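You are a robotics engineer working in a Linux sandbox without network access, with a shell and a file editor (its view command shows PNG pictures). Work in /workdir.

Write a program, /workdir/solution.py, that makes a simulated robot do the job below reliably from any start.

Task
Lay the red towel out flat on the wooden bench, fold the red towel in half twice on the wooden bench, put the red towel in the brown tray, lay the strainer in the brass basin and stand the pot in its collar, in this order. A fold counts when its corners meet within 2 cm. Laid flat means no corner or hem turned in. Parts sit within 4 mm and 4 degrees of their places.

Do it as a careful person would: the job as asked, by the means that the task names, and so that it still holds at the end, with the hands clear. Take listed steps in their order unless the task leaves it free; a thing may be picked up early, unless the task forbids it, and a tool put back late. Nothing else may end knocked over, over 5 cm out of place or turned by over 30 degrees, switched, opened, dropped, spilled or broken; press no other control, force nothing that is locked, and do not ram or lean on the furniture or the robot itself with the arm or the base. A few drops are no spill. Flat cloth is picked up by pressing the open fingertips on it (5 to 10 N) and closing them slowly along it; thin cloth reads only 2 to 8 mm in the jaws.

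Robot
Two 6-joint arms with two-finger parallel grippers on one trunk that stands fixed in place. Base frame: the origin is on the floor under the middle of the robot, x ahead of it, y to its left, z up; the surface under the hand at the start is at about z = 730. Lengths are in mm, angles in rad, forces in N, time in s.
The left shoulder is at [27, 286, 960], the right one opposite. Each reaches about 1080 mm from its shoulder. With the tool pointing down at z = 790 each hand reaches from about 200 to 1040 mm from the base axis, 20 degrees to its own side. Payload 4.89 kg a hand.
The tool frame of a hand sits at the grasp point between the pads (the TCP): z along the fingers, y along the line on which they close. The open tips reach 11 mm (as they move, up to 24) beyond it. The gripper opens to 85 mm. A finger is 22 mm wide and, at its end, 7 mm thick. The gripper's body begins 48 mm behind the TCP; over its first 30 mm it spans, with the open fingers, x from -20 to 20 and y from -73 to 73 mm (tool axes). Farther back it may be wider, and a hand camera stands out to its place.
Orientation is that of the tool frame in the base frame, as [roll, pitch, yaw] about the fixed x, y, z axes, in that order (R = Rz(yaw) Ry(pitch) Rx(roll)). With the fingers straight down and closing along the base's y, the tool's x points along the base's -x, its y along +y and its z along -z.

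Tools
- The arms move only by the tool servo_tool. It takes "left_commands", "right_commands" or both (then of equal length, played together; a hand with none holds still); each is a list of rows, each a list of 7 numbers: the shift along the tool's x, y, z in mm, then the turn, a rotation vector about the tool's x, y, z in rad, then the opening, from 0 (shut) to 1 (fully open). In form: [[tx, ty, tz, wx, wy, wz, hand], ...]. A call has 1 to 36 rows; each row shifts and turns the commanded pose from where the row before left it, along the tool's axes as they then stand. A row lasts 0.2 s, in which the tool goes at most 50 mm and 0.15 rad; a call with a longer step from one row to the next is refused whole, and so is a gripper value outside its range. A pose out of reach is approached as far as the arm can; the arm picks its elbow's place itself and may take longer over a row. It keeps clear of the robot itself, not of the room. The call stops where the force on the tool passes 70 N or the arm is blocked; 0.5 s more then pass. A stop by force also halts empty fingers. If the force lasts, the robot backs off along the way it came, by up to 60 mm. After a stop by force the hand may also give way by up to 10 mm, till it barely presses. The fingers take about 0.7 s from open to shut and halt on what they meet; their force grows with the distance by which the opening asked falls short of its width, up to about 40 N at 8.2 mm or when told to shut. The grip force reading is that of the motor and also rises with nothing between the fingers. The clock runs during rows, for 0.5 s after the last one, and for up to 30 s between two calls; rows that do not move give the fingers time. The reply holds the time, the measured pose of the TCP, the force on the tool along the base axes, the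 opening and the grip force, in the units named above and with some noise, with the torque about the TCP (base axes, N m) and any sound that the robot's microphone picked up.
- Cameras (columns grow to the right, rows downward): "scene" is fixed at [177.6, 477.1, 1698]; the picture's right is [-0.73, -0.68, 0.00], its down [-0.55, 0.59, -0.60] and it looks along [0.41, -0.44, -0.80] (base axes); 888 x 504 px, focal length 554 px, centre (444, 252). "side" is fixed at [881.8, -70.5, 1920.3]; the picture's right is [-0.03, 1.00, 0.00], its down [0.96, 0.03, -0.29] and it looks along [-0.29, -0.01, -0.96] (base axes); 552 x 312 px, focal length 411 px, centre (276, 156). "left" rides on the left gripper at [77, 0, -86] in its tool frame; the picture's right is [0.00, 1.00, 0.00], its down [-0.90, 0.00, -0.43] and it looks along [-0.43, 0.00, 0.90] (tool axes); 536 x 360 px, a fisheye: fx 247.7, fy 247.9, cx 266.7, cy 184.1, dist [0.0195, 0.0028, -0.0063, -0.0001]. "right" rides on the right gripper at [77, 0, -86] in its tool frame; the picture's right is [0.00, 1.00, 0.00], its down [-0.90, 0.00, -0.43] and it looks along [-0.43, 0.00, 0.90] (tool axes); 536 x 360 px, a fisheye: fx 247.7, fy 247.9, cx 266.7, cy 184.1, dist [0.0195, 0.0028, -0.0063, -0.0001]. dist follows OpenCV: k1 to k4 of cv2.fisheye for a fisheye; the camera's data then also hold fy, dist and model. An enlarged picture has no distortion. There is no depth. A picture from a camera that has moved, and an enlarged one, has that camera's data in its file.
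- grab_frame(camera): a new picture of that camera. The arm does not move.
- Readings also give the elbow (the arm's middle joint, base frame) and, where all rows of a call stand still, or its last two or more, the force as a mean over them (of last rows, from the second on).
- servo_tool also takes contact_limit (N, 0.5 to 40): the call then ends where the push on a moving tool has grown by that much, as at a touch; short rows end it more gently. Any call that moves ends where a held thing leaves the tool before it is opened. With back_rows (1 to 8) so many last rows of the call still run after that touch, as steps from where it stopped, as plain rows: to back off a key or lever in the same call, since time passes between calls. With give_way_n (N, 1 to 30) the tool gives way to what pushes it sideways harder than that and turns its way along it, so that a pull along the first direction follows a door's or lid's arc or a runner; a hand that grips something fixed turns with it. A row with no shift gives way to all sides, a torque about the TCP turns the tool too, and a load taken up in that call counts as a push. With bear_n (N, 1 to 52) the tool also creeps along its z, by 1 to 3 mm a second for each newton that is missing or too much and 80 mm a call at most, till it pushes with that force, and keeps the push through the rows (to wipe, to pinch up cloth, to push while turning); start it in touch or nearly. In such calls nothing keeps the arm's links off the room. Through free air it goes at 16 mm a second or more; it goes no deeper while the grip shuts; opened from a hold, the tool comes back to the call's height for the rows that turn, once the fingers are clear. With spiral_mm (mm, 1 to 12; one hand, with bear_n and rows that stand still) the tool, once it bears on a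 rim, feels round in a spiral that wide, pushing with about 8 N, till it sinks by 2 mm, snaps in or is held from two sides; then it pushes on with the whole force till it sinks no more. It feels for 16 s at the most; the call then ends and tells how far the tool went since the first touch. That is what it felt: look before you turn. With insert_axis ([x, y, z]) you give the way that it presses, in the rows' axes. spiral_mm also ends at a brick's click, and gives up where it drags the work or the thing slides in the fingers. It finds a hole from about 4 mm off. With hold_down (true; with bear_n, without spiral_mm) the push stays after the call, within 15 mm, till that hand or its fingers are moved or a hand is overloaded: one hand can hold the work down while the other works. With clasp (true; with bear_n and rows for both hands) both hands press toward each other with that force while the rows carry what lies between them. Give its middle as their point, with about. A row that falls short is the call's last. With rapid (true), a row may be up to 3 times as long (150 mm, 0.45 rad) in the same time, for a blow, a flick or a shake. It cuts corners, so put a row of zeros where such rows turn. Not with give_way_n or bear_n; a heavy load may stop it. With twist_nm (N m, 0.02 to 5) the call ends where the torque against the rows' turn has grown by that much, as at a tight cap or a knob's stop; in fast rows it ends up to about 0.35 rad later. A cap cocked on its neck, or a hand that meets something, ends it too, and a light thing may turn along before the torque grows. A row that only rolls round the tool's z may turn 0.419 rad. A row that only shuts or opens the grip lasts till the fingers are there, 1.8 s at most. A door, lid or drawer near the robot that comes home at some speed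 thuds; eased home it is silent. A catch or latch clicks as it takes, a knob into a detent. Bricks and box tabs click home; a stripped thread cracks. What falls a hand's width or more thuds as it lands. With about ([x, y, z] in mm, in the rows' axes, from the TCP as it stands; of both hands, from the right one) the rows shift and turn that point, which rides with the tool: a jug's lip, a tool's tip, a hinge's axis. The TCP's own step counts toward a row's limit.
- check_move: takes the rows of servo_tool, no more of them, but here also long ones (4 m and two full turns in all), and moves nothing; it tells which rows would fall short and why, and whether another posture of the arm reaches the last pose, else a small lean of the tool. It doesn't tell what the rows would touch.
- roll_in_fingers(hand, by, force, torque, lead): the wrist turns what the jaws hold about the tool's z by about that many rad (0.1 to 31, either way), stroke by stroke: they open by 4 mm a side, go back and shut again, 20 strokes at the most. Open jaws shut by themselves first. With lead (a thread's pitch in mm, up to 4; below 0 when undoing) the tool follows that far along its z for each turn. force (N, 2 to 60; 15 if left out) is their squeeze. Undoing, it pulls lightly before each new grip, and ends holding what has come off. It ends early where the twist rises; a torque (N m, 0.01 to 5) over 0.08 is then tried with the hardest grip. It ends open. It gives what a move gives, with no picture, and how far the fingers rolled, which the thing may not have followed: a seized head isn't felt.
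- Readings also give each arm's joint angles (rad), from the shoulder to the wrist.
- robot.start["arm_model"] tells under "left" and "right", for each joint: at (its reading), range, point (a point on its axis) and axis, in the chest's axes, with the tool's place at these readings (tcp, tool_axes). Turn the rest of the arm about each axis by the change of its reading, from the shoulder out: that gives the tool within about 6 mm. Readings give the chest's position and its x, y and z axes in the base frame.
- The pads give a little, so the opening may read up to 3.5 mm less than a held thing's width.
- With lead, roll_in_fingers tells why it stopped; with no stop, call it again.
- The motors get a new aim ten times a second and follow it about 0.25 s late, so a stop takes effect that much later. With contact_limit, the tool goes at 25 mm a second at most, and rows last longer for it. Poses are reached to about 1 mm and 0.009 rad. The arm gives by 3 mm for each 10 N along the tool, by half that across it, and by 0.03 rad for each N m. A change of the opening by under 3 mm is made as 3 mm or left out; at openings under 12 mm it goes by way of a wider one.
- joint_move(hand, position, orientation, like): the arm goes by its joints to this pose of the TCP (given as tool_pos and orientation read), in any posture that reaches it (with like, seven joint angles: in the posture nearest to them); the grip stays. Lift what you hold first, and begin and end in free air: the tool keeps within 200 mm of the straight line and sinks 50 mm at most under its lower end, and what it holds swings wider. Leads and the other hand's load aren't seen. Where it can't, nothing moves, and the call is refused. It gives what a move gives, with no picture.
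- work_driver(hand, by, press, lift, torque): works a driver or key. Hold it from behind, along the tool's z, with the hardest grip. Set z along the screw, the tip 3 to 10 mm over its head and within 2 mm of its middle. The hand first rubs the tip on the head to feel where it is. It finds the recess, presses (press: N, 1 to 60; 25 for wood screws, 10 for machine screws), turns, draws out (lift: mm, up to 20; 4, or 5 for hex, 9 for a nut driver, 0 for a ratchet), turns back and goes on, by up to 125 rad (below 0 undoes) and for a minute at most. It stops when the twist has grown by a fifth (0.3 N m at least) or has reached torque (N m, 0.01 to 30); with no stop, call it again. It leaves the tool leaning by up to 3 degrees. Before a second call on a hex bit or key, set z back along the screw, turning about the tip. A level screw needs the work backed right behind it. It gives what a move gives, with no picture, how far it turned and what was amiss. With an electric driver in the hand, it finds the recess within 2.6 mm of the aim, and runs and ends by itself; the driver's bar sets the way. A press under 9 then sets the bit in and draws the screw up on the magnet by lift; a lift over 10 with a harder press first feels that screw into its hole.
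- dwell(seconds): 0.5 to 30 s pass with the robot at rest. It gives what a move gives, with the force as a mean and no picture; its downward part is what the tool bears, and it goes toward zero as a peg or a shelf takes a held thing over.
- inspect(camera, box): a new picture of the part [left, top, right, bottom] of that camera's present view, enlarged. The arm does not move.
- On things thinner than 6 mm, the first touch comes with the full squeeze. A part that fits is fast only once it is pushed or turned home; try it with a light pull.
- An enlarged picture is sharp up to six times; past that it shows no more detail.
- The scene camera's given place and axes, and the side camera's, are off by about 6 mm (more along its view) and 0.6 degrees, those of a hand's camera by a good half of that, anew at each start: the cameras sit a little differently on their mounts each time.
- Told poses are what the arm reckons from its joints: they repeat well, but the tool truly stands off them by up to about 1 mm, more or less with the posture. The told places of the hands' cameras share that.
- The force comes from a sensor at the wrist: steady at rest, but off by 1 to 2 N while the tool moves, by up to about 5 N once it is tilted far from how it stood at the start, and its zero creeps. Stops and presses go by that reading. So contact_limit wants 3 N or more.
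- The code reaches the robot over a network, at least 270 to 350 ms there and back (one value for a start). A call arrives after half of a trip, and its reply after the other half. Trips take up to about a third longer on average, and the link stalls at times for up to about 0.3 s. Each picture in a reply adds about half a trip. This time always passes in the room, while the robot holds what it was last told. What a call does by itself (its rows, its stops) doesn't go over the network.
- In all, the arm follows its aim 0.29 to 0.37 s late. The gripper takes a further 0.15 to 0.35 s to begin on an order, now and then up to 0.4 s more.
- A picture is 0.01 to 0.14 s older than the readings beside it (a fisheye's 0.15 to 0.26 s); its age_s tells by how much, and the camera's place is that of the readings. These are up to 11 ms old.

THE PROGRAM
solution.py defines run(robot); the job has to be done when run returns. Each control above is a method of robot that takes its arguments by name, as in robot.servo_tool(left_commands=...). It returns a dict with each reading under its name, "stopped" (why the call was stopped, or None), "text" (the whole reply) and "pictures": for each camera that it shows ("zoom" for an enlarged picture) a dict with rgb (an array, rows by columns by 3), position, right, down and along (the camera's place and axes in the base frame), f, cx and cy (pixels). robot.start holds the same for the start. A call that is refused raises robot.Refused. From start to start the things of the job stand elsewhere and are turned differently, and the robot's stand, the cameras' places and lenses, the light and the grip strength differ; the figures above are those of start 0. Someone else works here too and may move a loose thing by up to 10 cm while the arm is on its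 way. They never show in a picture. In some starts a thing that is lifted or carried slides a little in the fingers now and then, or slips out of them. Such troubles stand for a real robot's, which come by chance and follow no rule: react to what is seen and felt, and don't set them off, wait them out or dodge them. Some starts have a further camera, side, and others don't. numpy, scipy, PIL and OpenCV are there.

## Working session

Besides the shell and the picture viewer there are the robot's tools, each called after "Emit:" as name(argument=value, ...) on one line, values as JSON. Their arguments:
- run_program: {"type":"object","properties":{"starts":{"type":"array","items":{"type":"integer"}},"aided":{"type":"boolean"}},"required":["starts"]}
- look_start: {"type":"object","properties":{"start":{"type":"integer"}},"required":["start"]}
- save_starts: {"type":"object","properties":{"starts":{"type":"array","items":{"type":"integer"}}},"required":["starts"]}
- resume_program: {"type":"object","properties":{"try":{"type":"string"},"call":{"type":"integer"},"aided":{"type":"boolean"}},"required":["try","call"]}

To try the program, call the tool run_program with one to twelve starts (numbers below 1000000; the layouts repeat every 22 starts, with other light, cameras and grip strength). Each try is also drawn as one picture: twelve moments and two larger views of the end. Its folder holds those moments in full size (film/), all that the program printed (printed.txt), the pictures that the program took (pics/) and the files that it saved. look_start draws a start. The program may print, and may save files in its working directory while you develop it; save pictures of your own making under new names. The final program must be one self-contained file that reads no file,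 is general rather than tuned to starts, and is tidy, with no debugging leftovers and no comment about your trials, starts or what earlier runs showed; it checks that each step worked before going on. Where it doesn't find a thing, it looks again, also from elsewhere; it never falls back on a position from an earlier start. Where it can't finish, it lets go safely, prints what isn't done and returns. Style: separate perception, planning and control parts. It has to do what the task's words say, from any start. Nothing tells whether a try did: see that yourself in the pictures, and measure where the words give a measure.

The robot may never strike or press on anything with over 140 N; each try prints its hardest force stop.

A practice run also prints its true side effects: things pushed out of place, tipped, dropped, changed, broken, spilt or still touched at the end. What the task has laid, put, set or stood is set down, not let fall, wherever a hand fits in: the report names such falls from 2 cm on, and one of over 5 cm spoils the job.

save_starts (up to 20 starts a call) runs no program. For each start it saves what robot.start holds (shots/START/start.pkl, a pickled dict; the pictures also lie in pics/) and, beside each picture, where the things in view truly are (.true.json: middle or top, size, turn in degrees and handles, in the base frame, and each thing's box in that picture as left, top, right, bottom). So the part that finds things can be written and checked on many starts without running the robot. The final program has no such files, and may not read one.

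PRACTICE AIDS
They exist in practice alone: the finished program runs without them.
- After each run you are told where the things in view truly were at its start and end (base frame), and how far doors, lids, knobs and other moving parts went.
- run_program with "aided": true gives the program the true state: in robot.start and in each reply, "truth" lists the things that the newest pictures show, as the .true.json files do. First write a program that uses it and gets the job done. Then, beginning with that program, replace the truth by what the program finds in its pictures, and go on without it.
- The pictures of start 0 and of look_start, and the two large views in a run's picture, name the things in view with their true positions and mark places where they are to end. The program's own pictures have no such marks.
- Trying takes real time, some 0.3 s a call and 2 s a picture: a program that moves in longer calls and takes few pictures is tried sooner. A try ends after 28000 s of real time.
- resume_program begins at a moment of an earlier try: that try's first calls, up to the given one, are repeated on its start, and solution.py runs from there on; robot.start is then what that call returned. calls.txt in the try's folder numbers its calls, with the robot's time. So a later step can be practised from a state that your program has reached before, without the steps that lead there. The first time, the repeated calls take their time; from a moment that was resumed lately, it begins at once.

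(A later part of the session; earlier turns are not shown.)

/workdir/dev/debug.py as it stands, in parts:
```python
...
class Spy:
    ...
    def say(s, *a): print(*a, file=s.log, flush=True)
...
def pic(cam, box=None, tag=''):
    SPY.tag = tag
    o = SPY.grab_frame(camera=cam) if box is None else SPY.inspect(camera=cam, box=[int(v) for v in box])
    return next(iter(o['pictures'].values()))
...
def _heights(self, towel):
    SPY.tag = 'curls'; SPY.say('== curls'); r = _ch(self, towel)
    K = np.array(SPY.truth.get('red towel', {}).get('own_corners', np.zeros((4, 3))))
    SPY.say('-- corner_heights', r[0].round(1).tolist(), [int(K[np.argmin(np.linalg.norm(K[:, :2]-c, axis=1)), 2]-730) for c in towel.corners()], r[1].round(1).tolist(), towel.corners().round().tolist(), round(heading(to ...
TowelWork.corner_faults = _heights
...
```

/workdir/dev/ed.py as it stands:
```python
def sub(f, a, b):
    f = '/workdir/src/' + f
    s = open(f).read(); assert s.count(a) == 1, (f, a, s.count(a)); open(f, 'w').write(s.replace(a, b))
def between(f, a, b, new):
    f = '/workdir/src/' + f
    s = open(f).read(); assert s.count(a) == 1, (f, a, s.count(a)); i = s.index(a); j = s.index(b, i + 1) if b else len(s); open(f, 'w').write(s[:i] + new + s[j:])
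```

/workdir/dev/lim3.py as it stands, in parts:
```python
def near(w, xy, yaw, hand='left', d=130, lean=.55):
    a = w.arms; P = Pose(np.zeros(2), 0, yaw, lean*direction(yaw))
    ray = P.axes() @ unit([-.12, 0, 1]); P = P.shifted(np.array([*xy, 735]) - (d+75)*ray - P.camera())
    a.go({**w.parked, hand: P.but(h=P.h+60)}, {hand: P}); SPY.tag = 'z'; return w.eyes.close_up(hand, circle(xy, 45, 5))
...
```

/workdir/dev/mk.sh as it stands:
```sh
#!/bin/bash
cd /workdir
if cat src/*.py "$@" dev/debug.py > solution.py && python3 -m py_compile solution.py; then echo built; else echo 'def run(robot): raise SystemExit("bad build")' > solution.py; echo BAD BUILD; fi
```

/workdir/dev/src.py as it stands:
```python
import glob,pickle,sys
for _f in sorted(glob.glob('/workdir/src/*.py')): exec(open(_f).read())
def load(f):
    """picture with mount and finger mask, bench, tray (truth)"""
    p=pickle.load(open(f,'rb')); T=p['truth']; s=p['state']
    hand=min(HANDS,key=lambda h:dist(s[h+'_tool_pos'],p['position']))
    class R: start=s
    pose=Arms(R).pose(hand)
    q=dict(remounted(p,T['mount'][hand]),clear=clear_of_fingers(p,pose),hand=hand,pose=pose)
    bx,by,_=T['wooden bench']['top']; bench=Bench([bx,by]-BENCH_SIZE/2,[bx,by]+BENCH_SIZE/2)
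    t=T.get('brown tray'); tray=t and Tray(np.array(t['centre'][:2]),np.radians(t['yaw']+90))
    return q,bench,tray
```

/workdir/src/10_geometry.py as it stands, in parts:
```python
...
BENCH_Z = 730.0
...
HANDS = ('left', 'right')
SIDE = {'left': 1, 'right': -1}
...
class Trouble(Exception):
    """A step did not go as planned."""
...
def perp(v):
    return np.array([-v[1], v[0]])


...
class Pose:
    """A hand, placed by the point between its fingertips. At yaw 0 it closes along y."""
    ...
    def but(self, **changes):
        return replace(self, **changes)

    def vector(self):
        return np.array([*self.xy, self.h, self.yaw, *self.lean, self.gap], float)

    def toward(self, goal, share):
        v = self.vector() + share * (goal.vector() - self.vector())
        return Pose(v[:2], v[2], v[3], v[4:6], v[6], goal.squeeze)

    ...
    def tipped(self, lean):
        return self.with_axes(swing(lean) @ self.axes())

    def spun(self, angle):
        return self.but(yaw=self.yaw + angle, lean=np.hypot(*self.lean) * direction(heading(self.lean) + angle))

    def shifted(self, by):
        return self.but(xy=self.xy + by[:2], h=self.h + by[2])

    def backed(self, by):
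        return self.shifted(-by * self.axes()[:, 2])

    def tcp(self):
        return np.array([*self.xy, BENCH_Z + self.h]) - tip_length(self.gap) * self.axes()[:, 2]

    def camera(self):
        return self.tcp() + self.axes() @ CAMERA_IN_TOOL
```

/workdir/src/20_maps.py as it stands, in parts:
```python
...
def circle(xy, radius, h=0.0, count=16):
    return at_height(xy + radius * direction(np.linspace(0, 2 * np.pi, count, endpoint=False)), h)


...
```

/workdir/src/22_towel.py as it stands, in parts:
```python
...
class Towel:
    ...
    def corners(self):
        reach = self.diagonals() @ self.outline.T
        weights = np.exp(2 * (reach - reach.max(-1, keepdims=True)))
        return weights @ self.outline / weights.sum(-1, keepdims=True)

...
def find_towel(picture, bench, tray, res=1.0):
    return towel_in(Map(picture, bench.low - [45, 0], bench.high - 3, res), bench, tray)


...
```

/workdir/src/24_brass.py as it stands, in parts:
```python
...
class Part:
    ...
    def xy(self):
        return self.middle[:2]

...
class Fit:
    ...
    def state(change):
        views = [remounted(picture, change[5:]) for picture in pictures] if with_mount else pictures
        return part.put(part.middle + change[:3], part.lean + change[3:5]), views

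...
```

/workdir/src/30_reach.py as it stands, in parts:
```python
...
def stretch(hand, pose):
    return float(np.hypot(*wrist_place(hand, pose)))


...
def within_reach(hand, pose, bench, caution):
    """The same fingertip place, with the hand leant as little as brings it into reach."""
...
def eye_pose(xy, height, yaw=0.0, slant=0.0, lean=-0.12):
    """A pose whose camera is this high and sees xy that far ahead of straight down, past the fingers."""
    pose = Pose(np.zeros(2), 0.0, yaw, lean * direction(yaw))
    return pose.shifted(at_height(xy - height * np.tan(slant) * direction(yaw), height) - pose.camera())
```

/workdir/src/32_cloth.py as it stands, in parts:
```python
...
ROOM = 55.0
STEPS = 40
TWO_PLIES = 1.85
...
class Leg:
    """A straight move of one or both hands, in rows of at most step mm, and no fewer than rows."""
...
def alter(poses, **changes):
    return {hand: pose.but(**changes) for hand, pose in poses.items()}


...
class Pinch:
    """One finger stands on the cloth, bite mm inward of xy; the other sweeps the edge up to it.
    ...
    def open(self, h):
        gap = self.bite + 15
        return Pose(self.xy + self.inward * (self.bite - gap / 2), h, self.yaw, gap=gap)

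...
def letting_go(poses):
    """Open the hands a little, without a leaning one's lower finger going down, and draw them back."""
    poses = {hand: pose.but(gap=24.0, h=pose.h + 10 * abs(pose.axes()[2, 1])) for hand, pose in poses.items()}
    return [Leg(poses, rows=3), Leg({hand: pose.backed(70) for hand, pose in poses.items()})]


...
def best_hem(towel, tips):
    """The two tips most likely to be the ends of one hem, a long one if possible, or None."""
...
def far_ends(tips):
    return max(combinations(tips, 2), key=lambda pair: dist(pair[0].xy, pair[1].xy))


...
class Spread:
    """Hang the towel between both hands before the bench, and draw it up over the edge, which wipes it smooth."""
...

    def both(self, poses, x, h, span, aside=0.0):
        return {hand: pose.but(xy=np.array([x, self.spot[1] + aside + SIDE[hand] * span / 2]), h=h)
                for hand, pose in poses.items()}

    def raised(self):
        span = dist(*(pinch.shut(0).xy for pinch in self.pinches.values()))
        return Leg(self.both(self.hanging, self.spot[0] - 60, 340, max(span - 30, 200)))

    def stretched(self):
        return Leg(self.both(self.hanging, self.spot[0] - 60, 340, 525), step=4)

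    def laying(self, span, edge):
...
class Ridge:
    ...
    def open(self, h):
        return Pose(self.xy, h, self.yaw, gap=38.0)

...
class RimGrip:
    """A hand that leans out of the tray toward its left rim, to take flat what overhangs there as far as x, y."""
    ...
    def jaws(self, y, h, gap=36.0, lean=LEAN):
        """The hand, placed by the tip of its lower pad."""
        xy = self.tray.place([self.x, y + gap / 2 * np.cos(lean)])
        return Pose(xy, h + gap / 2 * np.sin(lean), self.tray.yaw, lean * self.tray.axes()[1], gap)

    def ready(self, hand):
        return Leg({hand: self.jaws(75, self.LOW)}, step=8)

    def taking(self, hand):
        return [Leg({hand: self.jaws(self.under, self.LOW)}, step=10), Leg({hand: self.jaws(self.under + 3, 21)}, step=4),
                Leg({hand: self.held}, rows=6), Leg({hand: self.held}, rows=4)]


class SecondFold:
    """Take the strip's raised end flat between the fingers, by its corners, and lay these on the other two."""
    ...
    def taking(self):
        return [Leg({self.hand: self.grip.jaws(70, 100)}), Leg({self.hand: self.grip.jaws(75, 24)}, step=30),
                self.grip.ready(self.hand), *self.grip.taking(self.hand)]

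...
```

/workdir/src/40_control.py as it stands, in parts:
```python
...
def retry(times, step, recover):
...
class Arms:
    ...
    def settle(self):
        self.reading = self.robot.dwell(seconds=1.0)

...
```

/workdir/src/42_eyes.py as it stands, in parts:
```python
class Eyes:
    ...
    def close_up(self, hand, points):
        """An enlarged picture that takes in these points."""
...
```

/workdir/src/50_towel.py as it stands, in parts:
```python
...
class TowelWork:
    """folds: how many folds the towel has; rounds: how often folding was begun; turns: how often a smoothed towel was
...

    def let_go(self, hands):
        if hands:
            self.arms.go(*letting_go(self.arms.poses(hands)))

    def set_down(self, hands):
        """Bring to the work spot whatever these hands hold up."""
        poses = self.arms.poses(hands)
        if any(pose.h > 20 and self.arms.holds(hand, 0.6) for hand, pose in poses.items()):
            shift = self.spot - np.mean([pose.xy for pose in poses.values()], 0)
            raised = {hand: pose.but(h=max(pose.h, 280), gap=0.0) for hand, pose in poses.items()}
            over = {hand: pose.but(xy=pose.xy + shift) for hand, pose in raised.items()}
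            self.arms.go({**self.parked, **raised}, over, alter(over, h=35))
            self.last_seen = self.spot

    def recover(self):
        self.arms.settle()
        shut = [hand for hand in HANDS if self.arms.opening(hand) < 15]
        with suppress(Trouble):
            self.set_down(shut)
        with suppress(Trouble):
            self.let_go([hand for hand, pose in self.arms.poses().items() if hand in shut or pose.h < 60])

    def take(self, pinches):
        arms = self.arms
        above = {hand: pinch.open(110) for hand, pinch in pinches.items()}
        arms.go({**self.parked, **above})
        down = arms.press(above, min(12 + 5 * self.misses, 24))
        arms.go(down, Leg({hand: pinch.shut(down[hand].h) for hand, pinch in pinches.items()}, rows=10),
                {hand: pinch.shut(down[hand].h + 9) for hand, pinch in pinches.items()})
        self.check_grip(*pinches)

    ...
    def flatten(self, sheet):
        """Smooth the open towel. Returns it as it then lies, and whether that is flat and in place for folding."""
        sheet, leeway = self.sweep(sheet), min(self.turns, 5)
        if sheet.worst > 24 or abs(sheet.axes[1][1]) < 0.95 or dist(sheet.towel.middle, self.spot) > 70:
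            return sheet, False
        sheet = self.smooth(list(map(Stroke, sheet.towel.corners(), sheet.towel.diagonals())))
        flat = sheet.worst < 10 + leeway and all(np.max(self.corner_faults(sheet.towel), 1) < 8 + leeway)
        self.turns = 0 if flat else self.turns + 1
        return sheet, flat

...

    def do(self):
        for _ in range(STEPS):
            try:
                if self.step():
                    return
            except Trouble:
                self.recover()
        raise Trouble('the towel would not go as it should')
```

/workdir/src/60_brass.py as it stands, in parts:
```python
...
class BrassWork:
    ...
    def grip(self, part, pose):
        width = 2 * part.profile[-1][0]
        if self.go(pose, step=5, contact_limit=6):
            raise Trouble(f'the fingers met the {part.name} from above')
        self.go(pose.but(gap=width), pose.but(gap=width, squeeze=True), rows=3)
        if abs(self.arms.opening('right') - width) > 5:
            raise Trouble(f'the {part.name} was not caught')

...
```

```bash
cd /workdir; cat > dev/t1.py <<'E'
exec(open('/workdir/dev/src.py').read())
q,b,tr=load(glob.glob('runs/127_start247/p053_*')[0]); t=find_towel(q,b,tr)
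tips=t.tips; hem,ends=best_hem(t,tips),far_ends(tips)
s=Spread([Pinch(k.xy,k.inward) for k in hem or ends],np.array([580.,66]),t.middle)
for l in s.laying(490,218):
    p=l.goals['right']; print(p.vector().round(2).tolist(),'cam',(p.camera()-[0,0,730]).round())
E
python3 dev/t1.py;  grep -h "corner_heights" runs/127_*/log.txt runs/122_*/log.txt | sed 's/\[\[.*//; s/-- corner_heights //; s/\.[0-9]//g; s/ //g' | paste - - -; grep "hardest press\|leant" runs/127_*/log.txt | cut -c1-200 | head -3
```

```text
[480.0, -179.0, 290.0, 1.57, 0.0, 0.8, 0.0] cam [ 480. -312.  311.]
[173.0, -241.04, 290.0, 1.44, -0.23, 0.81, 0.0] cam [ 179. -374.  310.]
[173.0, -241.04, 290.0, 1.44, -0.23, 0.81, 0.0] cam [ 179. -374.  310.]
[173.0, -241.04, 75.0, 1.44, -0.23, 0.81, 0.0] cam [ 179. -374.   95.]
[203.0, -179.0, 61.0, 1.4, -0.31, 0.82, 0.0] cam [ 211. -312.   81.]
[258.0, -179.0, 35.0, 1.31, -0.46, 0.84, 0.0] cam [ 270. -312.   53.]
[665.0, -179.0, 28.0, 1.31, -0.46, 0.84, 0.0] cam [ 677. -312.   46.]
[695.0, -179.0, 10.0, 0.57, -0.32, 0.5, 0.0] cam [ 664. -273.  101.]
[3,0,-2,3][5,1,1,1][1,1,0,9]	[4,14,3,3][9,17,12,5][-0,6,1,-3]	[1,0,-0,3][1,1,1,1][2,1,1,7]
[2,5,10,7][4,9,14,9][-0,-0,0,-4]	[-0,-0,-0,-0][1,1,1,1][2,0,2,1]	[-0,5,6,9][1,12,11,12][0,2,-0,-1]
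[-0,0,5,1][1,1,6,1][3,4,-3,3]	[3,-0,5,8][1,1,8,10][1,2,0,-5]	[4,-0,3,10][6,1,8,12][2,0,0,-2]
[2,-0,6,11][1,1,8,12][2,3,0,-2]	[4,0,4,11][6,1,8,12][2,1,-3,-0]	[2,0,6,7][1,1,8,7][2,4,0,-3]
[1,4,6,5][1,6,12,7][1,-0,-1,-5]	[3,6,6,7][1,8,10,11][2,0,-0,-2]	[0,-0,15,0][2,1,18,1][0,3,3,-1]
[-0,4,1,7][1,8,5,10][2,-0,-0,-0]	[4,9,10,0][7,16,15,1][-0,5,0,-2]	[2,11,4,9][1,16,13,13][1,-0,2,-1]
[0,-0,6,-0][1,1,11,1][3,3,2,4]	[0,5,11,3][1,9,15,6][0,3,1,-1]	[0,0,3,0][1,1,5,1][3,2,0,0]
[0,-0,-1,-1][1,1,1,1][3,2,2,3]	[5,4,6,5][1,7,9,7][9,1,2,0]	[0,2,5,0][1,7,14,1][1,2,3,-2]
[0,3,8,4][1,6,11,5][0,1,0,-3]	[-0,4,4,5][1,7,6,8][4,1,2,0]	[1,5,10,9][4,9,18,11][0,2,1,-4]
[-0,-0,-0,6][1,1,1,7][2,1,1,-0]	[-1,0,11,0][1,1,17,1][1,5,-0,-2]	[-1,-1,3,7][1,1,6,10][3,0,-2,-1]
[6,1,1,5][9,2,1,9][2,-0,0,0]	[0,0,2,3][1,1,3,1][1,3,-0,11]	[4,13,10,6][5,17,15,8][-0,6,-1,-0]
[0,0,-0,0][1,1,1,1][2,3,1,5]	[5,16,13,11][7,16,17,12][1,-0,5,2]	[-0,5,0,0][1,11,1,1][1,4,1,3]
[-2,3,7,10][1,2,9,13][2,7,2,1]	[-0,0,10,12][1,1,13,17][3,1,-1,3]	[-2,3,5,9][1,1,9,12][3,4,0,2]
[0,0,8,6][1,1,11,10][2,5,-1,-3]	[0,3,13,-0][1,9,17,1][0,2,1,-0]	[-0,0,3,13][1,5,6,12][3,1,-2,-1]
[0,1,12,-0][1,5,16,1][1,5,0,1]	[-1,1,4,7][1,4,7,7][4,2,-2,0]	[1,-1,3,5][1,1,11,8][1,4,1,-2]
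[4,6,-0,1][7,5,1,1][2,0,-0,2]	[-5,0,-3,1][1,2,3,1][2,3,-0,-1]	[2,7,2,-1][3,11,6,1][2,-1,-2,-0]
[2,-0,1,11][6,1,1,7][-0,4,7,-4]	[3,-0,-3,15][5,1,1,19][3,0,2,1]	[2,-1,3,4][5,1,3,7][-0,4,1,-3]
[14,-0,8,0][18,1,10,1][6,3,-5,2]	[10,0,5,0][17,3,8,1][2,1,-4,1]	[2,3,-2,0][1,5,1,2][0,1,0,4]
[2,12,13,-0][1,17,19,1][1,2,0,1]	[1,7,3,0][1,10,5,1][2,-1,-2,3]	[2,2,10,0][4,8,14,1][-0,4,0,1]
[-0,1,5,0][2,4,9,1][3,1,-4,2]	[4,1,5,-0][7,3,10,1][3,-0,-1,3]	
```

```bash
cd /workdir; python3 - <<'E'
import pickle,glob,cv2,numpy as np
ims=[]
for f in sorted(glob.glob('runs/127_*/p*_land.pkl'))[:12]:
    im=pickle.load(open(f,'rb'))['rgb'][70:330,110:430]; im=np.ascontiguousarray(np.rot90(cv2.resize(im,None,fx=1.3,fy=1.3,interpolation=cv2.INTER_CUBIC),-1)); cv2.putText(im,f[14:22],(5,20),0,.6,(0,255,255),2); ims.append(im)
cv2.imwrite('dev/m.png',np.vstack([np.hstack(ims[k:k+6]) for k in (0,6)])[...,::-1])
E
```

```text
(no output)
```

View /workdir/dev/m.png

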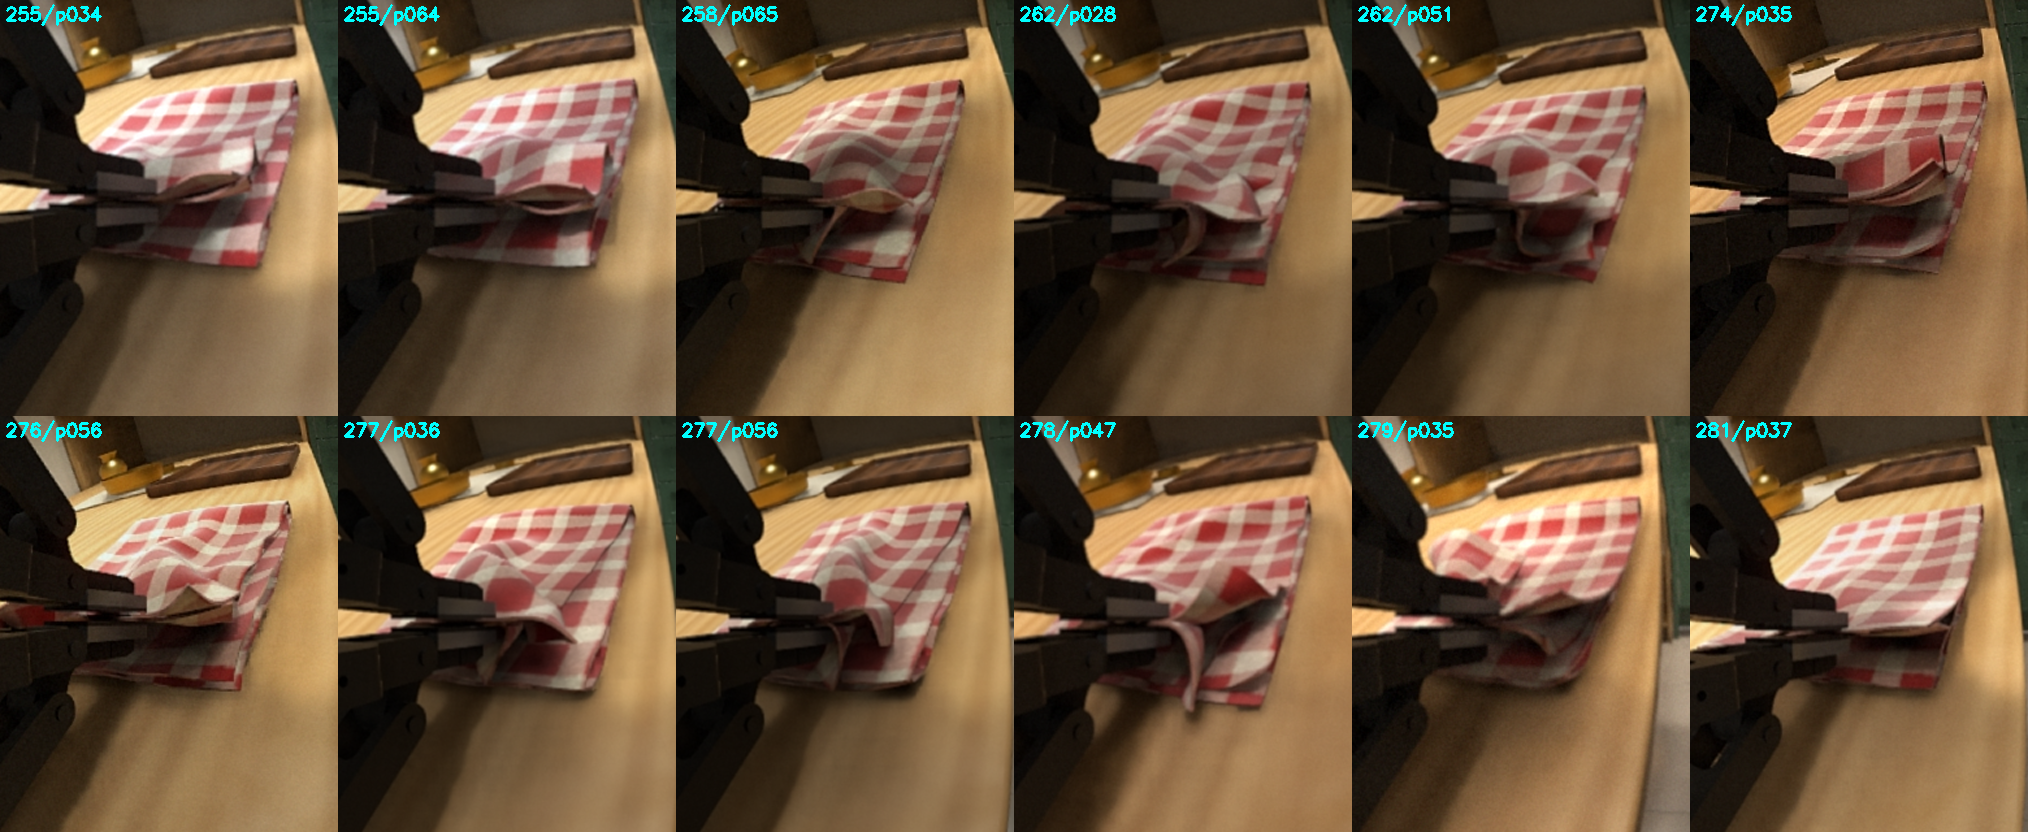

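```bash
cd /workdir; python3 - <<'E'
exec(open('dev/ed.py').read())
between('50_towel.py','''    def let_go(self, hands):''','''    def take(self, pinches):''','''    def let_go(self, hands):
        self.arms.go(*letting_go(self.arms.poses(hands)))

    def set_down(self, hands):
        """Bring what these hands hold up to the work spot."""
        poses = self.arms.poses(hands)
        shift = self.spot - np.mean([pose.xy for pose in poses.values()], 0)
        raised = {hand: pose.but(xy=pose.xy + 0.25 * shift, h=max(pose.h, 280), gap=0.0) for hand, pose in poses.items()}
        over = {hand: pose.but(xy=pose.xy + 0.75 * shift, lean=(0.0, 0.0)) for hand, pose in raised.items()}
        self.last_seen = self.spot
        self.arms.go({**self.parked, **raised}, over, alter(over, h=35))

    def recover(self):
        arms = self.arms
        arms.settle()
        holding = [hand for hand in HANDS if arms.pose(hand).h > 20 and 0.6 < arms.opening(hand) < 15]
        empty = [hand for hand in HANDS if hand not in holding and (arms.pose(hand).h < 60 or arms.opening(hand) < 15)]
        for action, hands in ((self.let_go, empty), (self.set_down, holding), (self.let_go, holding)):
            with suppress(Trouble):
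                if hands:
                    action(hands)

''')
sub('50_towel.py','''        return 'right' if stretch('left', Pose(xy, 0.0)) > 770 or xy[1] < self.spot[1] - 250 else 'left\'''','''        border = max(self.spot[1] - 250, -70 - 0.35 * xy[0])
        return 'right' if stretch('left', Pose(xy, 0.0)) > 770 or xy[1] < border else 'left\'''')
between('50_towel.py','''    def do(self):''',None,'''    def do(self):
        for _ in range(STEPS):
            if retry(8, self.step, self.recover):
                return
        raise Trouble('the towel would not go as it should')


''')
sub('32_cloth.py','STEPS = 40','STEPS = 60')
sub('32_cloth.py','''        return [Leg({self.hand: self.grip.jaws(70, 100)}), Leg({self.hand: self.grip.jaws(75, 24)}, step=30),
                self.grip.ready(self.hand), *self.grip.taking(self.hand)]''','''        over = self.grip.jaws(75, 50)
        return [Leg({self.hand: over.shifted([70, 0, 50])}), Leg({self.hand: over}), Leg({self.hand: self.grip.jaws(75, 24)}, step=15),
                self.grip.ready(self.hand), *self.grip.taking(self.hand)]''')
between('32_cloth.py','''    def both(self, poses, x, h, span, aside=0.0):''','''    def raised(self):''','''    def both(self, poses, x, h, span, aside=0.0):
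        return {hand: self.clear(pose.but(xy=np.array([x, self.spot[1] + aside + SIDE[hand] * span / 2]), h=h))
                for hand, pose in poses.items()}

    def clear(self, pose):
        """The pose, set as upright as keeps the hand's camera off the things to the right of the work spot."""
        while pose.camera()[1] < self.spot[1] - 285 and pose.camera()[2] < BENCH_Z + 90:
            pose = pose.but(lean=0.95 * pose.lean)
        return pose

''')
sub('50_towel.py','< 8 + leeway)','< 9 + leeway)')
E
cat > dev/e82.py <<'E'
_step = TowelWork.step
def _limited(self):
    if SPY.state['time'] > 330 and not self.folds: raise RuntimeError('time')
    self.turns = 4
    return _step(self)
TowelWork.step = _limited
TowelWork.corner_faults = lambda s, t: np.zeros((2, 4))
EARLY = ([.19, .81], [.95, -.95]); HOLD = ([.19, .5, .8, 1], [.95, 0, -.15, -.6]); LAG = ([.35, 1], [.95, -.6]); SWING = ([.1, .5, .62, .8, 1], [.95, -.6, 0, -.1, -.6])
def _fold(self, strip):
    arms, eyes = self.arms, self.eyes
    plan = SecondFold(strip, self.scene.tray); hand, way = plan.hand, plan.way; out = -perp(way)
    SPY.say('== e82'); arms.go({'left': eye_pose(plan.middle + [0, 50], 360, -2.7, 0.9, 0.4)}, *plan.taking())
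    def arc(held, end, leans, aside, bulge, roll):
        goal, poses = end.but(xy=end.xy + aside * out - 3 * way), []
        for share in np.linspace(0.05, 1, 20):
            pose = held.toward(goal, 0.3 - 0.3 * np.cos(np.pi * share) + 0.4 * share)
            poses.append(pose.but(lean=np.interp(share, *leans) * way).shifted(np.sin(np.pi * share) * np.array([*bulge * out, 135])).tipped(-roll * share * out))
        return poses
    def rel(): 
        K = corners(); return (K[mv] - [*K[st, :2].mean(0), 730]).round().astype(int).tolist()
    pic(hand, None, 'held'); K = corners(); o = np.argsort(K[:, 1]); mv, st = o[:2], o[2:]; mv = mv[np.argsort(-K[mv, 2])]
    def show(name):
        pic(hand, None, 'r' + name); SPY.say('RES', name, rel(), arms.opening(hand)); SPY.tag = 'l' + name; eyes.close_up('left', circle(plan.middle + [0, 30], 125))
    held, end = plan.held, plan.end
    first = [('hold', HOLD, 30, 22, 0), ('early', EARLY, 30, 22, 0), ('swing', SWING, 30, 22, 0), ('roll', HOLD, 25, 22, .4)]
    k = int(abs(K[0, 0])) % 4; first = first[k:] + first[:k]
    second = [('Nearly', EARLY, 40, 22, 0), ('Nhold', HOLD, 40, 22, 0)][::1 if k % 2 else -1]
    for n, (name, *args) in enumerate(first + second):
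        if n == len(first):
            g = plan.grip; near = RimGrip(g.tray, g.x - 17, g.under - 13)
            arms.go({hand: g.held}, Leg({hand: g.jaws(g.under + 5, 27, 24.0)}, rows=4)); pic(hand, None, 'open'); K0 = corners()
            arms.go(Leg({hand: near.jaws(g.under + 5, 27, 24.0)}, step=4), Leg({hand: near.held}, rows=6), Leg({hand: near.held}, rows=4)); pic(hand, None, 'slid')
            SPY.say('RES drag', (corners() - K0)[mv].round().astype(int).tolist(), (corners()[mv, :2] - near.held.xy).round().astype(int).tolist())
            end = end.but(xy=end.xy + near.held.xy - held.xy); held = near.held
        A = arc(held, end, *args)
        arms.go(*({hand: p} for p in A), Leg({hand: end.but(lean=A[-1].lean @ way * way)}, step=8), {hand: end}); show(name)
        if n < 5: arms.go(*({hand: p} for p in arc(held, end, EARLY, 0, 0, 0)[-2::-1]))
    opened = end.but(xy=end.xy - 5 * way, h=end.h + 5, gap=20.0); gone = opened.but(xy=opened.xy - 48 * out + 14 * way).spun(-0.22)
    arms.go(Leg({hand: opened}, rows=4), Leg({hand: gone}, step=6), {hand: gone.backed(70)}); show('exit')
    raise RuntimeError('done')
TowelWork.fold_again = _fold
E
dev/mk.sh dev/e82.py; python3 dev/t1.py; python3 - <<'E'
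exec(open('/workdir/dev/src.py').read())
q,b,tr=load(glob.glob('runs/122_start274/p028_*')[0]); t=find_towel(q,b,tr)
import types
class A:
    def go(s,*legs,**k):
        for l in legs:
            for h,p in (l.goals if isinstance(l,Leg) else l).items(): within_reach(h,p,b,0).tcp()
    def opening(s,h): return 2
SPY=types.SimpleNamespace(say=print,tag=''); pic=lambda *a:0; corners=lambda:np.array(q['truth']['red towel']['own_corners'])
exec(open('dev/e82.py').read())
w=types.SimpleNamespace(arms=A(),eyes=types.SimpleNamespace(close_up=lambda *a:0),scene=types.SimpleNamespace(tray=tr))
try: _fold(w,t)
except RuntimeError as e: print(e)
E
```

```text
built
[480.0, -179.0, 290.0, 1.57, 0.0, 0.8, 0.0] cam [ 480. -312.  311.]
[173.0, -241.04, 290.0, 1.44, -0.23, 0.81, 0.0] cam [ 179. -374.  310.]
[173.0, -241.04, 290.0, 1.44, -0.23, 0.81, 0.0] cam [ 179. -374.  310.]
[173.0, -241.04, 75.0, 1.44, -0.23, 0.81, 0.0] cam [ 179. -374.   95.]
[203.0, -179.0, 61.0, 1.4, -0.28, 0.74, 0.0] cam [ 211. -310.   91.]
[258.0, -179.0, 35.0, 1.31, -0.31, 0.56, 0.0] cam [ 264. -301.   90.]
[665.0, -179.0, 28.0, 1.31, -0.28, 0.5, 0.0] cam [ 670. -298.   90.]
[695.0, -179.0, 10.0, 0.57, -0.32, 0.5, 0.0] cam [ 664. -273.  101.]
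== e82
RES roll [[-17, -400, 36], [-21, -410, 19]] 2
RES hold [[-17, -400, 36], [-21, -410, 19]] 2
RES early [[-17, -400, 36], [-21, -410, 19]] 2
RES swing [[-17, -400, 36], [-21, -410, 19]] 2
RES drag [[0, 0, 0], [0, 0, 0]] [[-26, -5], [-30, -15]]
RES Nearly [[-17, -400, 36], [-21, -410, 19]] 2
RES Nhold [[-17, -400, 36], [-21, -410, 19]] 2
RES exit [[-17, -400, 36], [-21, -410, 19]] 2
done
```

Emit:
run_program(starts=[277,262,274,258,283,285,286,287,288,289,290,291], aided=true)

```text
start 277: the program ran to its end; ended at 333 s after 96 calls; force stops 0; side effects: none; picture: runs/128_start277/film.png
truly, at the start (base frame, mm): red towel middle [591.0, 122.0, 752.0], its own corners [[687.0, 56.0, 731.0], [561.0, 131.0, 731.0], [531.0, 48.0, 731.0], [661.0, 192.0, 731.0]], 20% lying open; wooden bench top [678.0, -320.0, 730.0], turned 90.0 degrees; towel tray top [399.0, -509.0, 735.0], turned -89.0 degrees; brass basin middle [655.0, -453.0, 755.0], turned -140.0 degrees; brass strainer middle [634.0, -756.0, 744.0], turned 177.0 degrees; brass water pot middle [774.0, -618.0, 783.0], turned 0.0 degrees; brown tray middle [399.0, -509.0, 741.0], turned -89.0 degrees; reed mat middle [678.0, -585.0, 732.0], turned -90.0 degrees
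truly, at the end (base frame, mm): red towel middle [358.0, -77.0, 734.0], its own corners [[296.0, 28.0, 743.0], [295.0, 20.0, 735.0], [293.0, 21.0, 737.0], [297.0, 23.0, 738.0]], 26% lying open; wooden bench top [678.0, -320.0, 730.0], turned 90.0 degrees; towel tray top [399.0, -509.0, 735.0], turned -89.0 degrees; brass basin middle [655.0, -453.0, 755.0], turned -140.0 degrees; brass strainer middle [634.0, -756.0, 744.0], turned 177.0 degrees; brass water pot middle [774.0, -618.0, 783.0], turned 0.0 degrees
EXC RuntimeError('done')

start 262: the program ran to its end; ended at 332 s after 91 calls; force stops 0; side effects: none; picture: runs/128_start262/film.png
truly, at the start (base frame, mm): red towel middle [521.0, 123.0, 751.0], its own corners [[622.0, 66.0, 731.0], [481.0, 127.0, 731.0], [477.0, 63.0, 731.0], [583.0, 198.0, 731.0]], 21% lying open; wooden bench top [628.0, -320.0, 730.0], turned 90.0 degrees; towel tray top [371.0, -543.0, 735.0], turned -87.0 degrees; brass basin middle [591.0, -486.0, 755.0], turned -89.0 degrees; brass strainer middle [617.0, -677.0, 744.0], turned 72.0 degrees; brass water pot middle [779.0, -635.0, 782.0], turned 47.0 degrees; brown tray middle [371.0, -543.0, 741.0], turned -87.0 degrees; reed mat middle [641.0, -568.0, 732.0], turned -89.0 degrees
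truly, at the end (base frame, mm): red towel middle [558.0, 5.0, 738.0], its own corners [[443.0, -121.0, 731.0], [541.0, -30.0, 733.0], [535.0, -29.0, 740.0], [446.0, -115.0, 747.0]], 27% lying open; wooden bench top [628.0, -320.0, 730.0], turned 90.0 degrees; towel tray top [371.0, -543.0, 735.0], turned -87.0 degrees; brass basin middle [591.0, -486.0, 755.0], turned -89.0 degrees; brass strainer middle [617.0, -677.0, 744.0], turned 72.0 degrees; brass water pot middle [779.0, -635.0, 782.0], turned 47.0 degrees
EXC RuntimeError('time')

start 274: the program ran to its end; ended at 484 s after 139 calls; force stops 0; side effects: none; picture: runs/128_start274/film.png
truly, at the start (base frame, mm): red towel middle [560.0, 224.0, 750.0], its own corners [[678.0, 197.0, 731.0], [531.0, 227.0, 731.0], [512.0, 123.0, 731.0], [642.0, 304.0, 731.0]], 23% lying open; wooden bench top [678.0, -170.0, 730.0], turned 90.0 degrees; towel tray top [404.0, -455.0, 735.0], turned -88.0 degrees; brass basin middle [641.0, -263.0, 754.0], turned -62.0 degrees; brass strainer middle [698.0, -571.0, 744.0], turned 106.0 degrees; brass water pot middle [798.0, -407.0, 783.0], turned 74.0 degrees; brown tray middle [404.0, -455.0, 741.0], turned -88.0 degrees; reed mat middle [678.0, -435.0, 732.0], turned -90.0 degrees
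truly, at the end (base frame, mm): red towel middle [350.0, -30.0, 736.0], its own corners [[291.0, 68.0, 745.0], [272.0, 62.0, 736.0], [270.0, 68.0, 732.0], [316.0, 38.0, 757.0]], 26% lying open; wooden bench top [678.0, -170.0, 730.0], turned 90.0 degrees; towel tray top [404.0, -455.0, 735.0], turned -88.0 degrees; brass basin middle [641.0, -263.0, 754.0], turned -62.0 degrees; brass strainer middle [698.0, -571.0, 744.0], turned 106.0 degrees; brass water pot middle [798.0, -407.0, 783.0], turned 74.0 degrees
EXC RuntimeError('done')

start 258: the program ran to its end; ended at 334 s after 106 calls; force stops 0; side effects: none; picture: runs/128_start258/film.png
truly, at the start (base frame, mm): red towel middle [547.0, 225.0, 752.0], its own corners [[645.0, 166.0, 731.0], [518.0, 240.0, 732.0], [498.0, 157.0, 731.0], [614.0, 306.0, 731.0]], 21% lying open; wooden bench top [678.0, -170.0, 730.0], turned 90.0 degrees; towel tray top [419.0, -445.0, 735.0], turned -88.0 degrees; brass basin middle [645.0, -373.0, 755.0], turned 0.0 degrees; brass strainer middle [640.0, -529.0, 744.0], turned -92.0 degrees; brass water pot middle [828.0, -474.0, 782.0], turned 23.0 degrees; brown tray middle [419.0, -445.0, 741.0], turned -88.0 degrees; reed mat middle [694.0, -443.0, 732.0], turned -92.0 degrees
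truly, at the end (base frame, mm): red towel middle [568.0, 42.0, 732.0], its own corners [[425.0, -164.0, 739.0], [440.0, 235.0, 740.0], [713.0, 247.0, 731.0], [697.0, -141.0, 745.0]], 98% lying open; wooden bench top [678.0, -170.0, 730.0], turned 90.0 degrees; towel tray top [419.0, -445.0, 735.0], turned -88.0 degrees; brass basin middle [645.0, -373.0, 755.0], turned 0.0 degrees; brass strainer middle [640.0, -529.0, 744.0], turned -92.0 degrees; brass water pot middle [828.0, -474.0, 782.0], turned 23.0 degrees; reed mat middle [694.0, -443.0, 732.0], turned -92.0 degrees; brown tray middle [419.0, -445.0, 741.0], turned -88.0 degrees
EXC RuntimeError('time')

start 283: the program ran to its end; ended at 465 s after 136 calls; force stops 0; side effects: none; picture: runs/128_start283/film.png
truly, at the start (base frame, mm): red towel middle [622.0, 61.0, 751.0], its own corners [[717.0, 0.0, 731.0], [591.0, 72.0, 732.0], [570.0, -6.0, 731.0], [693.0, 124.0, 731.0]], 21% lying open; wooden bench top [678.0, -370.0, 730.0], turned 90.0 degrees; towel tray top [391.0, -663.0, 735.0], turned -91.0 degrees; brass basin middle [657.0, -512.0, 755.0], turned 160.0 degrees; brass strainer middle [628.0, -723.0, 744.0], turned -90.0 degrees; brass water pot middle [787.0, -681.0, 783.0], turned 135.0 degrees; brown tray middle [391.0, -663.0, 741.0], turned -91.0 degrees; reed mat middle [678.0, -635.0, 732.0], turned -90.0 degrees
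truly, at the end (base frame, mm): red towel middle [350.0, -237.0, 734.0], its own corners [[276.0, -141.0, 732.0], [282.0, -137.0, 732.0], [291.0, -137.0, 749.0], [275.0, -145.0, 731.0]], 26% lying open; wooden bench top [678.0, -370.0, 730.0], turned 90.0 degrees; towel tray top [391.0, -663.0, 735.0], turned -91.0 degrees; brass basin middle [657.0, -512.0, 755.0], turned 160.0 degrees; brass strainer middle [628.0, -723.0, 744.0], turned -90.0 degrees; brass water pot middle [787.0, -681.0, 783.0], turned 135.0 degrees
EXC RuntimeError('done')

start 285: the program ran to its end; ended at 334 s after 98 calls; force stops 0; side effects: none; picture: runs/128_start285/film.png
truly, at the start (base frame, mm): red towel middle [590.0, 205.0, 751.0], its own corners [[687.0, 139.0, 731.0], [545.0, 211.0, 731.0], [516.0, 136.0, 731.0], [652.0, 273.0, 731.0]], 21% lying open; wooden bench top [728.0, -220.0, 730.0], turned 90.0 degrees; towel tray top [448.0, -450.0, 735.0], turned -87.0 degrees; brass basin middle [704.0, -419.0, 755.0], turned -90.0 degrees; brass strainer middle [717.0, -655.0, 744.0], turned 80.0 degrees; brass water pot middle [860.0, -576.0, 783.0], turned 98.0 degrees; brown tray middle [448.0, -450.0, 741.0], turned -87.0 degrees
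truly, at the end (base frame, mm): red towel middle [589.0, 46.0, 732.0], its own corners [[740.0, 185.0, 738.0], [389.0, 193.0, 739.0], [381.0, -85.0, 731.0], [728.0, -88.0, 740.0]], 91% lying open; wooden bench top [728.0, -220.0, 730.0], turned 90.0 degrees; towel tray top [448.0, -450.0, 735.0], turned -87.0 degrees; brass basin middle [704.0, -419.0, 755.0], turned -90.0 degrees; brass strainer middle [717.0, -655.0, 744.0], turned 80.0 degrees; brass water pot middle [860.0, -576.0, 783.0], turned 98.0 degrees; reed mat middle [751.0, -503.0, 732.0], turned -90.0 degrees
EXC RuntimeError('time')

start 286: the program ran to its end; ended at 325 s after 93 calls; force stops 0; side effects: none; picture: runs/128_start286/film.png
truly, at the start (base frame, mm): red towel middle [654.0, 333.0, 752.0], its own corners [[706.0, 233.0, 731.0], [629.0, 354.0, 731.0], [566.0, 313.0, 731.0], [742.0, 354.0, 731.0]], 20% lying open; wooden bench top [728.0, -120.0, 730.0], turned 90.0 degrees; towel tray top [451.0, -402.0, 735.0], turned -88.0 degrees; brass basin middle [680.0, -301.0, 755.0], turned -90.0 degrees; brass strainer middle [707.0, -528.0, 744.0], turned 36.0 degrees; brass water pot middle [827.0, -356.0, 783.0], turned 158.0 degrees; reed mat middle [728.0, -385.0, 732.0], turned -90.0 degrees; brown tray middle [451.0, -402.0, 741.0], turned -88.0 degrees
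truly, at the end (base frame, mm): red towel middle [403.0, 25.0, 737.0], its own corners [[340.0, 127.0, 751.0], [340.0, 123.0, 733.0], [338.0, 128.0, 731.0], [354.0, 114.0, 774.0]], 25% lying open; wooden bench top [728.0, -120.0, 730.0], turned 90.0 degrees; towel tray top [451.0, -402.0, 735.0], turned -88.0 degrees; brass basin middle [680.0, -301.0, 755.0], turned -90.0 degrees; brass strainer middle [707.0, -528.0, 744.0], turned 36.0 degrees; brass water pot middle [827.0, -356.0, 783.0], turned 158.0 degrees
EXC RuntimeError('done')

start 287: the program ran to its end; ended at 385 s after 112 calls; force stops 0; side effects: none; picture: runs/128_start287/film.png
truly, at the start (base frame, mm): red towel middle [614.0, 176.0, 750.0], its own corners [[720.0, 119.0, 731.0], [576.0, 183.0, 731.0], [566.0, 117.0, 733.0], [693.0, 232.0, 731.0]], 21% lying open; wooden bench top [728.0, -270.0, 730.0], turned 90.0 degrees; towel tray top [455.0, -458.0, 735.0], turned -96.0 degrees; brass basin middle [698.0, -500.0, 755.0], turned -78.0 degrees; brass strainer middle [824.0, -709.0, 744.0], turned -58.0 degrees; brass water pot middle [838.0, -556.0, 783.0], turned -78.0 degrees; brown tray middle [455.0, -458.0, 741.0], turned -96.0 degrees
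truly, at the end (base frame, mm): red towel middle [415.0, -121.0, 738.0], its own corners [[390.0, -171.0, 764.0], [363.0, 65.0, 731.0], [361.0, 64.0, 747.0], [341.0, -309.0, 741.0]], 43% lying open; wooden bench top [728.0, -270.0, 730.0], turned 90.0 degrees; towel tray top [455.0, -458.0, 735.0], turned -96.0 degrees; brass basin middle [698.0, -500.0, 755.0], turned -78.0 degrees; brass strainer middle [824.0, -709.0, 744.0], turned -58.0 degrees; brass water pot middle [838.0, -556.0, 783.0], turned -78.0 degrees
EXC RuntimeError('done')

start 288: the program ran to its end; ended at 440 s after 125 calls; force stops 0; side effects: none; picture: runs/128_start288/film.png
truly, at the start (base frame, mm): red towel middle [581.0, 140.0, 752.0], its own corners [[664.0, 48.0, 731.0], [549.0, 151.0, 733.0], [505.0, 90.0, 731.0], [643.0, 190.0, 731.0]], 20% lying open; wooden bench top [678.0, -270.0, 730.0], turned 90.0 degrees; towel tray top [416.0, -580.0, 735.0], turned -85.0 degrees; brass basin middle [656.0, -464.0, 755.0], turned -90.0 degrees; brass strainer middle [655.0, -636.0, 744.0], turned -90.0 degrees; brass water pot middle [812.0, -637.0, 783.0], turned -158.0 degrees; brown tray middle [416.0, -580.0, 741.0], turned -85.0 degrees
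truly, at the end (base frame, mm): red towel middle [366.0, -155.0, 736.0], its own corners [[301.0, -53.0, 734.0], [308.0, -67.0, 755.0], [305.0, -57.0, 745.0], [302.0, -57.0, 744.0]], 26% lying open; wooden bench top [678.0, -270.0, 730.0], turned 90.0 degrees; towel tray top [416.0, -580.0, 735.0], turned -85.0 degrees; brass basin middle [656.0, -464.0, 755.0], turned -90.0 degrees; brass strainer middle [655.0, -636.0, 744.0], turned -90.0 degrees; brass water pot middle [812.0, -637.0, 783.0], turned -158.0 degrees
EXC RuntimeError('done')

start 289: the program ran to its end; ended at 400 s after 115 calls; force stops 0; side effects: none; picture: runs/128_start289/film.png
truly, at the start (base frame, mm): red towel middle [548.0, 148.0, 754.0], its own corners [[661.0, 100.0, 731.0], [511.0, 152.0, 732.0], [493.0, 77.0, 731.0], [599.0, 225.0, 731.0]], 20% lying open; wooden bench top [678.0, -270.0, 730.0], turned 90.0 degrees; towel tray top [410.0, -521.0, 735.0], turned -92.0 degrees; brass basin middle [643.0, -453.0, 755.0], turned -80.0 degrees; brass strainer middle [672.0, -623.0, 744.0], turned -80.0 degrees; brass water pot middle [804.0, -517.0, 783.0], turned -36.0 degrees; reed mat middle [705.0, -527.0, 732.0], turned -80.0 degrees; brown tray middle [410.0, -521.0, 741.0], turned -92.0 degrees
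truly, at the end (base frame, mm): red towel middle [366.0, -99.0, 734.0], its own corners [[309.0, 3.0, 736.0], [287.0, -9.0, 736.0], [289.0, -2.0, 736.0], [313.0, 9.0, 732.0]], 27% lying open; wooden bench top [678.0, -270.0, 730.0], turned 90.0 degrees; towel tray top [410.0, -519.0, 735.0], turned -93.0 degrees; brass basin middle [643.0, -453.0, 755.0], turned -80.0 degrees; brass strainer middle [672.0, -623.0, 744.0], turned -80.0 degrees; brass water pot middle [804.0, -517.0, 783.0], turned -36.0 degrees
EXC RuntimeError('done')

start 290: the program ran to its end; ended at 341 s after 106 calls; force stops 0; side effects: none; picture: runs/128_start290/film.png
truly, at the start (base frame, mm): red towel middle [759.0, 406.0, 752.0], its own corners [[857.0, 356.0, 731.0], [729.0, 414.0, 731.0], [708.0, 335.0, 731.0], [822.0, 490.0, 731.0]], 21% lying open; wooden bench top [828.0, -20.0, 730.0], turned 90.0 degrees; towel tray top [549.0, -268.0, 735.0], turned -92.0 degrees; brass basin middle [783.0, -236.0, 755.0], turned -86.0 degrees; brass strainer middle [791.0, -408.0, 744.0], turned -86.0 degrees; brass water pot middle [932.0, -419.0, 783.0], turned -165.0 degrees; dish cloth middle [179.0, -879.0, 911.0], its own corners [[332.0, -718.0, 911.0], [29.0, -726.0, 911.0], [32.0, -1030.0, 911.0], [334.0, -1022.0, 911.0]], 100% lying open; brown tray middle [549.0, -268.0, 741.0], turned -92.0 degrees
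truly, at the end (base frame, mm): red towel middle [651.0, 168.0, 732.0], its own corners [[788.0, 369.0, 745.0], [783.0, -5.0, 744.0], [515.0, -42.0, 735.0], [514.0, 357.0, 746.0]], 96% lying open; wooden bench top [828.0, -20.0, 730.0], turned 90.0 degrees; towel tray top [549.0, -268.0, 735.0], turned -92.0 degrees; brass basin middle [783.0, -236.0, 755.0], turned -86.0 degrees; brass strainer middle [791.0, -408.0, 744.0], turned -86.0 degrees; brass water pot middle [932.0, -419.0, 783.0], turned -165.0 degrees; reed mat middle [836.0, -317.0, 732.0], turned -86.0 degrees; brown tray middle [549.0, -268.0, 741.0], turned -92.0 degrees
EXC RuntimeError('time')

start 291: the program ran to its end; ended at 357 s after 112 calls; force stops 0; side effects: none; picture: runs/128_start291/film.png
truly, at the start (base frame, mm): red towel middle [515.0, 289.0, 749.0], its own corners [[575.0, 185.0, 731.0], [491.0, 306.0, 733.0], [421.0, 237.0, 731.0], [623.0, 323.0, 731.0]], 22% lying open; wooden bench top [628.0, -170.0, 730.0], turned 90.0 degrees; towel tray top [355.0, -435.0, 735.0], turned -87.0 degrees; brass basin middle [585.0, -349.0, 755.0], turned -90.0 degrees; brass strainer middle [646.0, -577.0, 744.0], turned 117.0 degrees; brass water pot middle [743.0, -405.0, 783.0], turned 146.0 degrees; reed mat middle [634.0, -433.0, 732.0], turned -90.0 degrees; brown tray middle [355.0, -435.0, 741.0], turned -87.0 degrees
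truly, at the end (base frame, mm): red towel middle [647.0, 55.0, 736.0], its own corners [[713.0, 300.0, 736.0], [623.0, -90.0, 731.0], [726.0, -87.0, 731.0], [461.0, 160.0, 732.0]], 58% lying open; wooden bench top [628.0, -170.0, 730.0], turned 90.0 degrees; towel tray top [355.0, -435.0, 735.0], turned -87.0 degrees; brass basin middle [585.0, -349.0, 755.0], turned -90.0 degrees; brass strainer middle [646.0, -577.0, 744.0], turned 117.0 degrees; brass water pot middle [743.0, -405.0, 783.0], turned 146.0 degrees; reed mat middle [634.0, -433.0, 732.0], turned -90.0 degrees
EXC RuntimeError('time')
```

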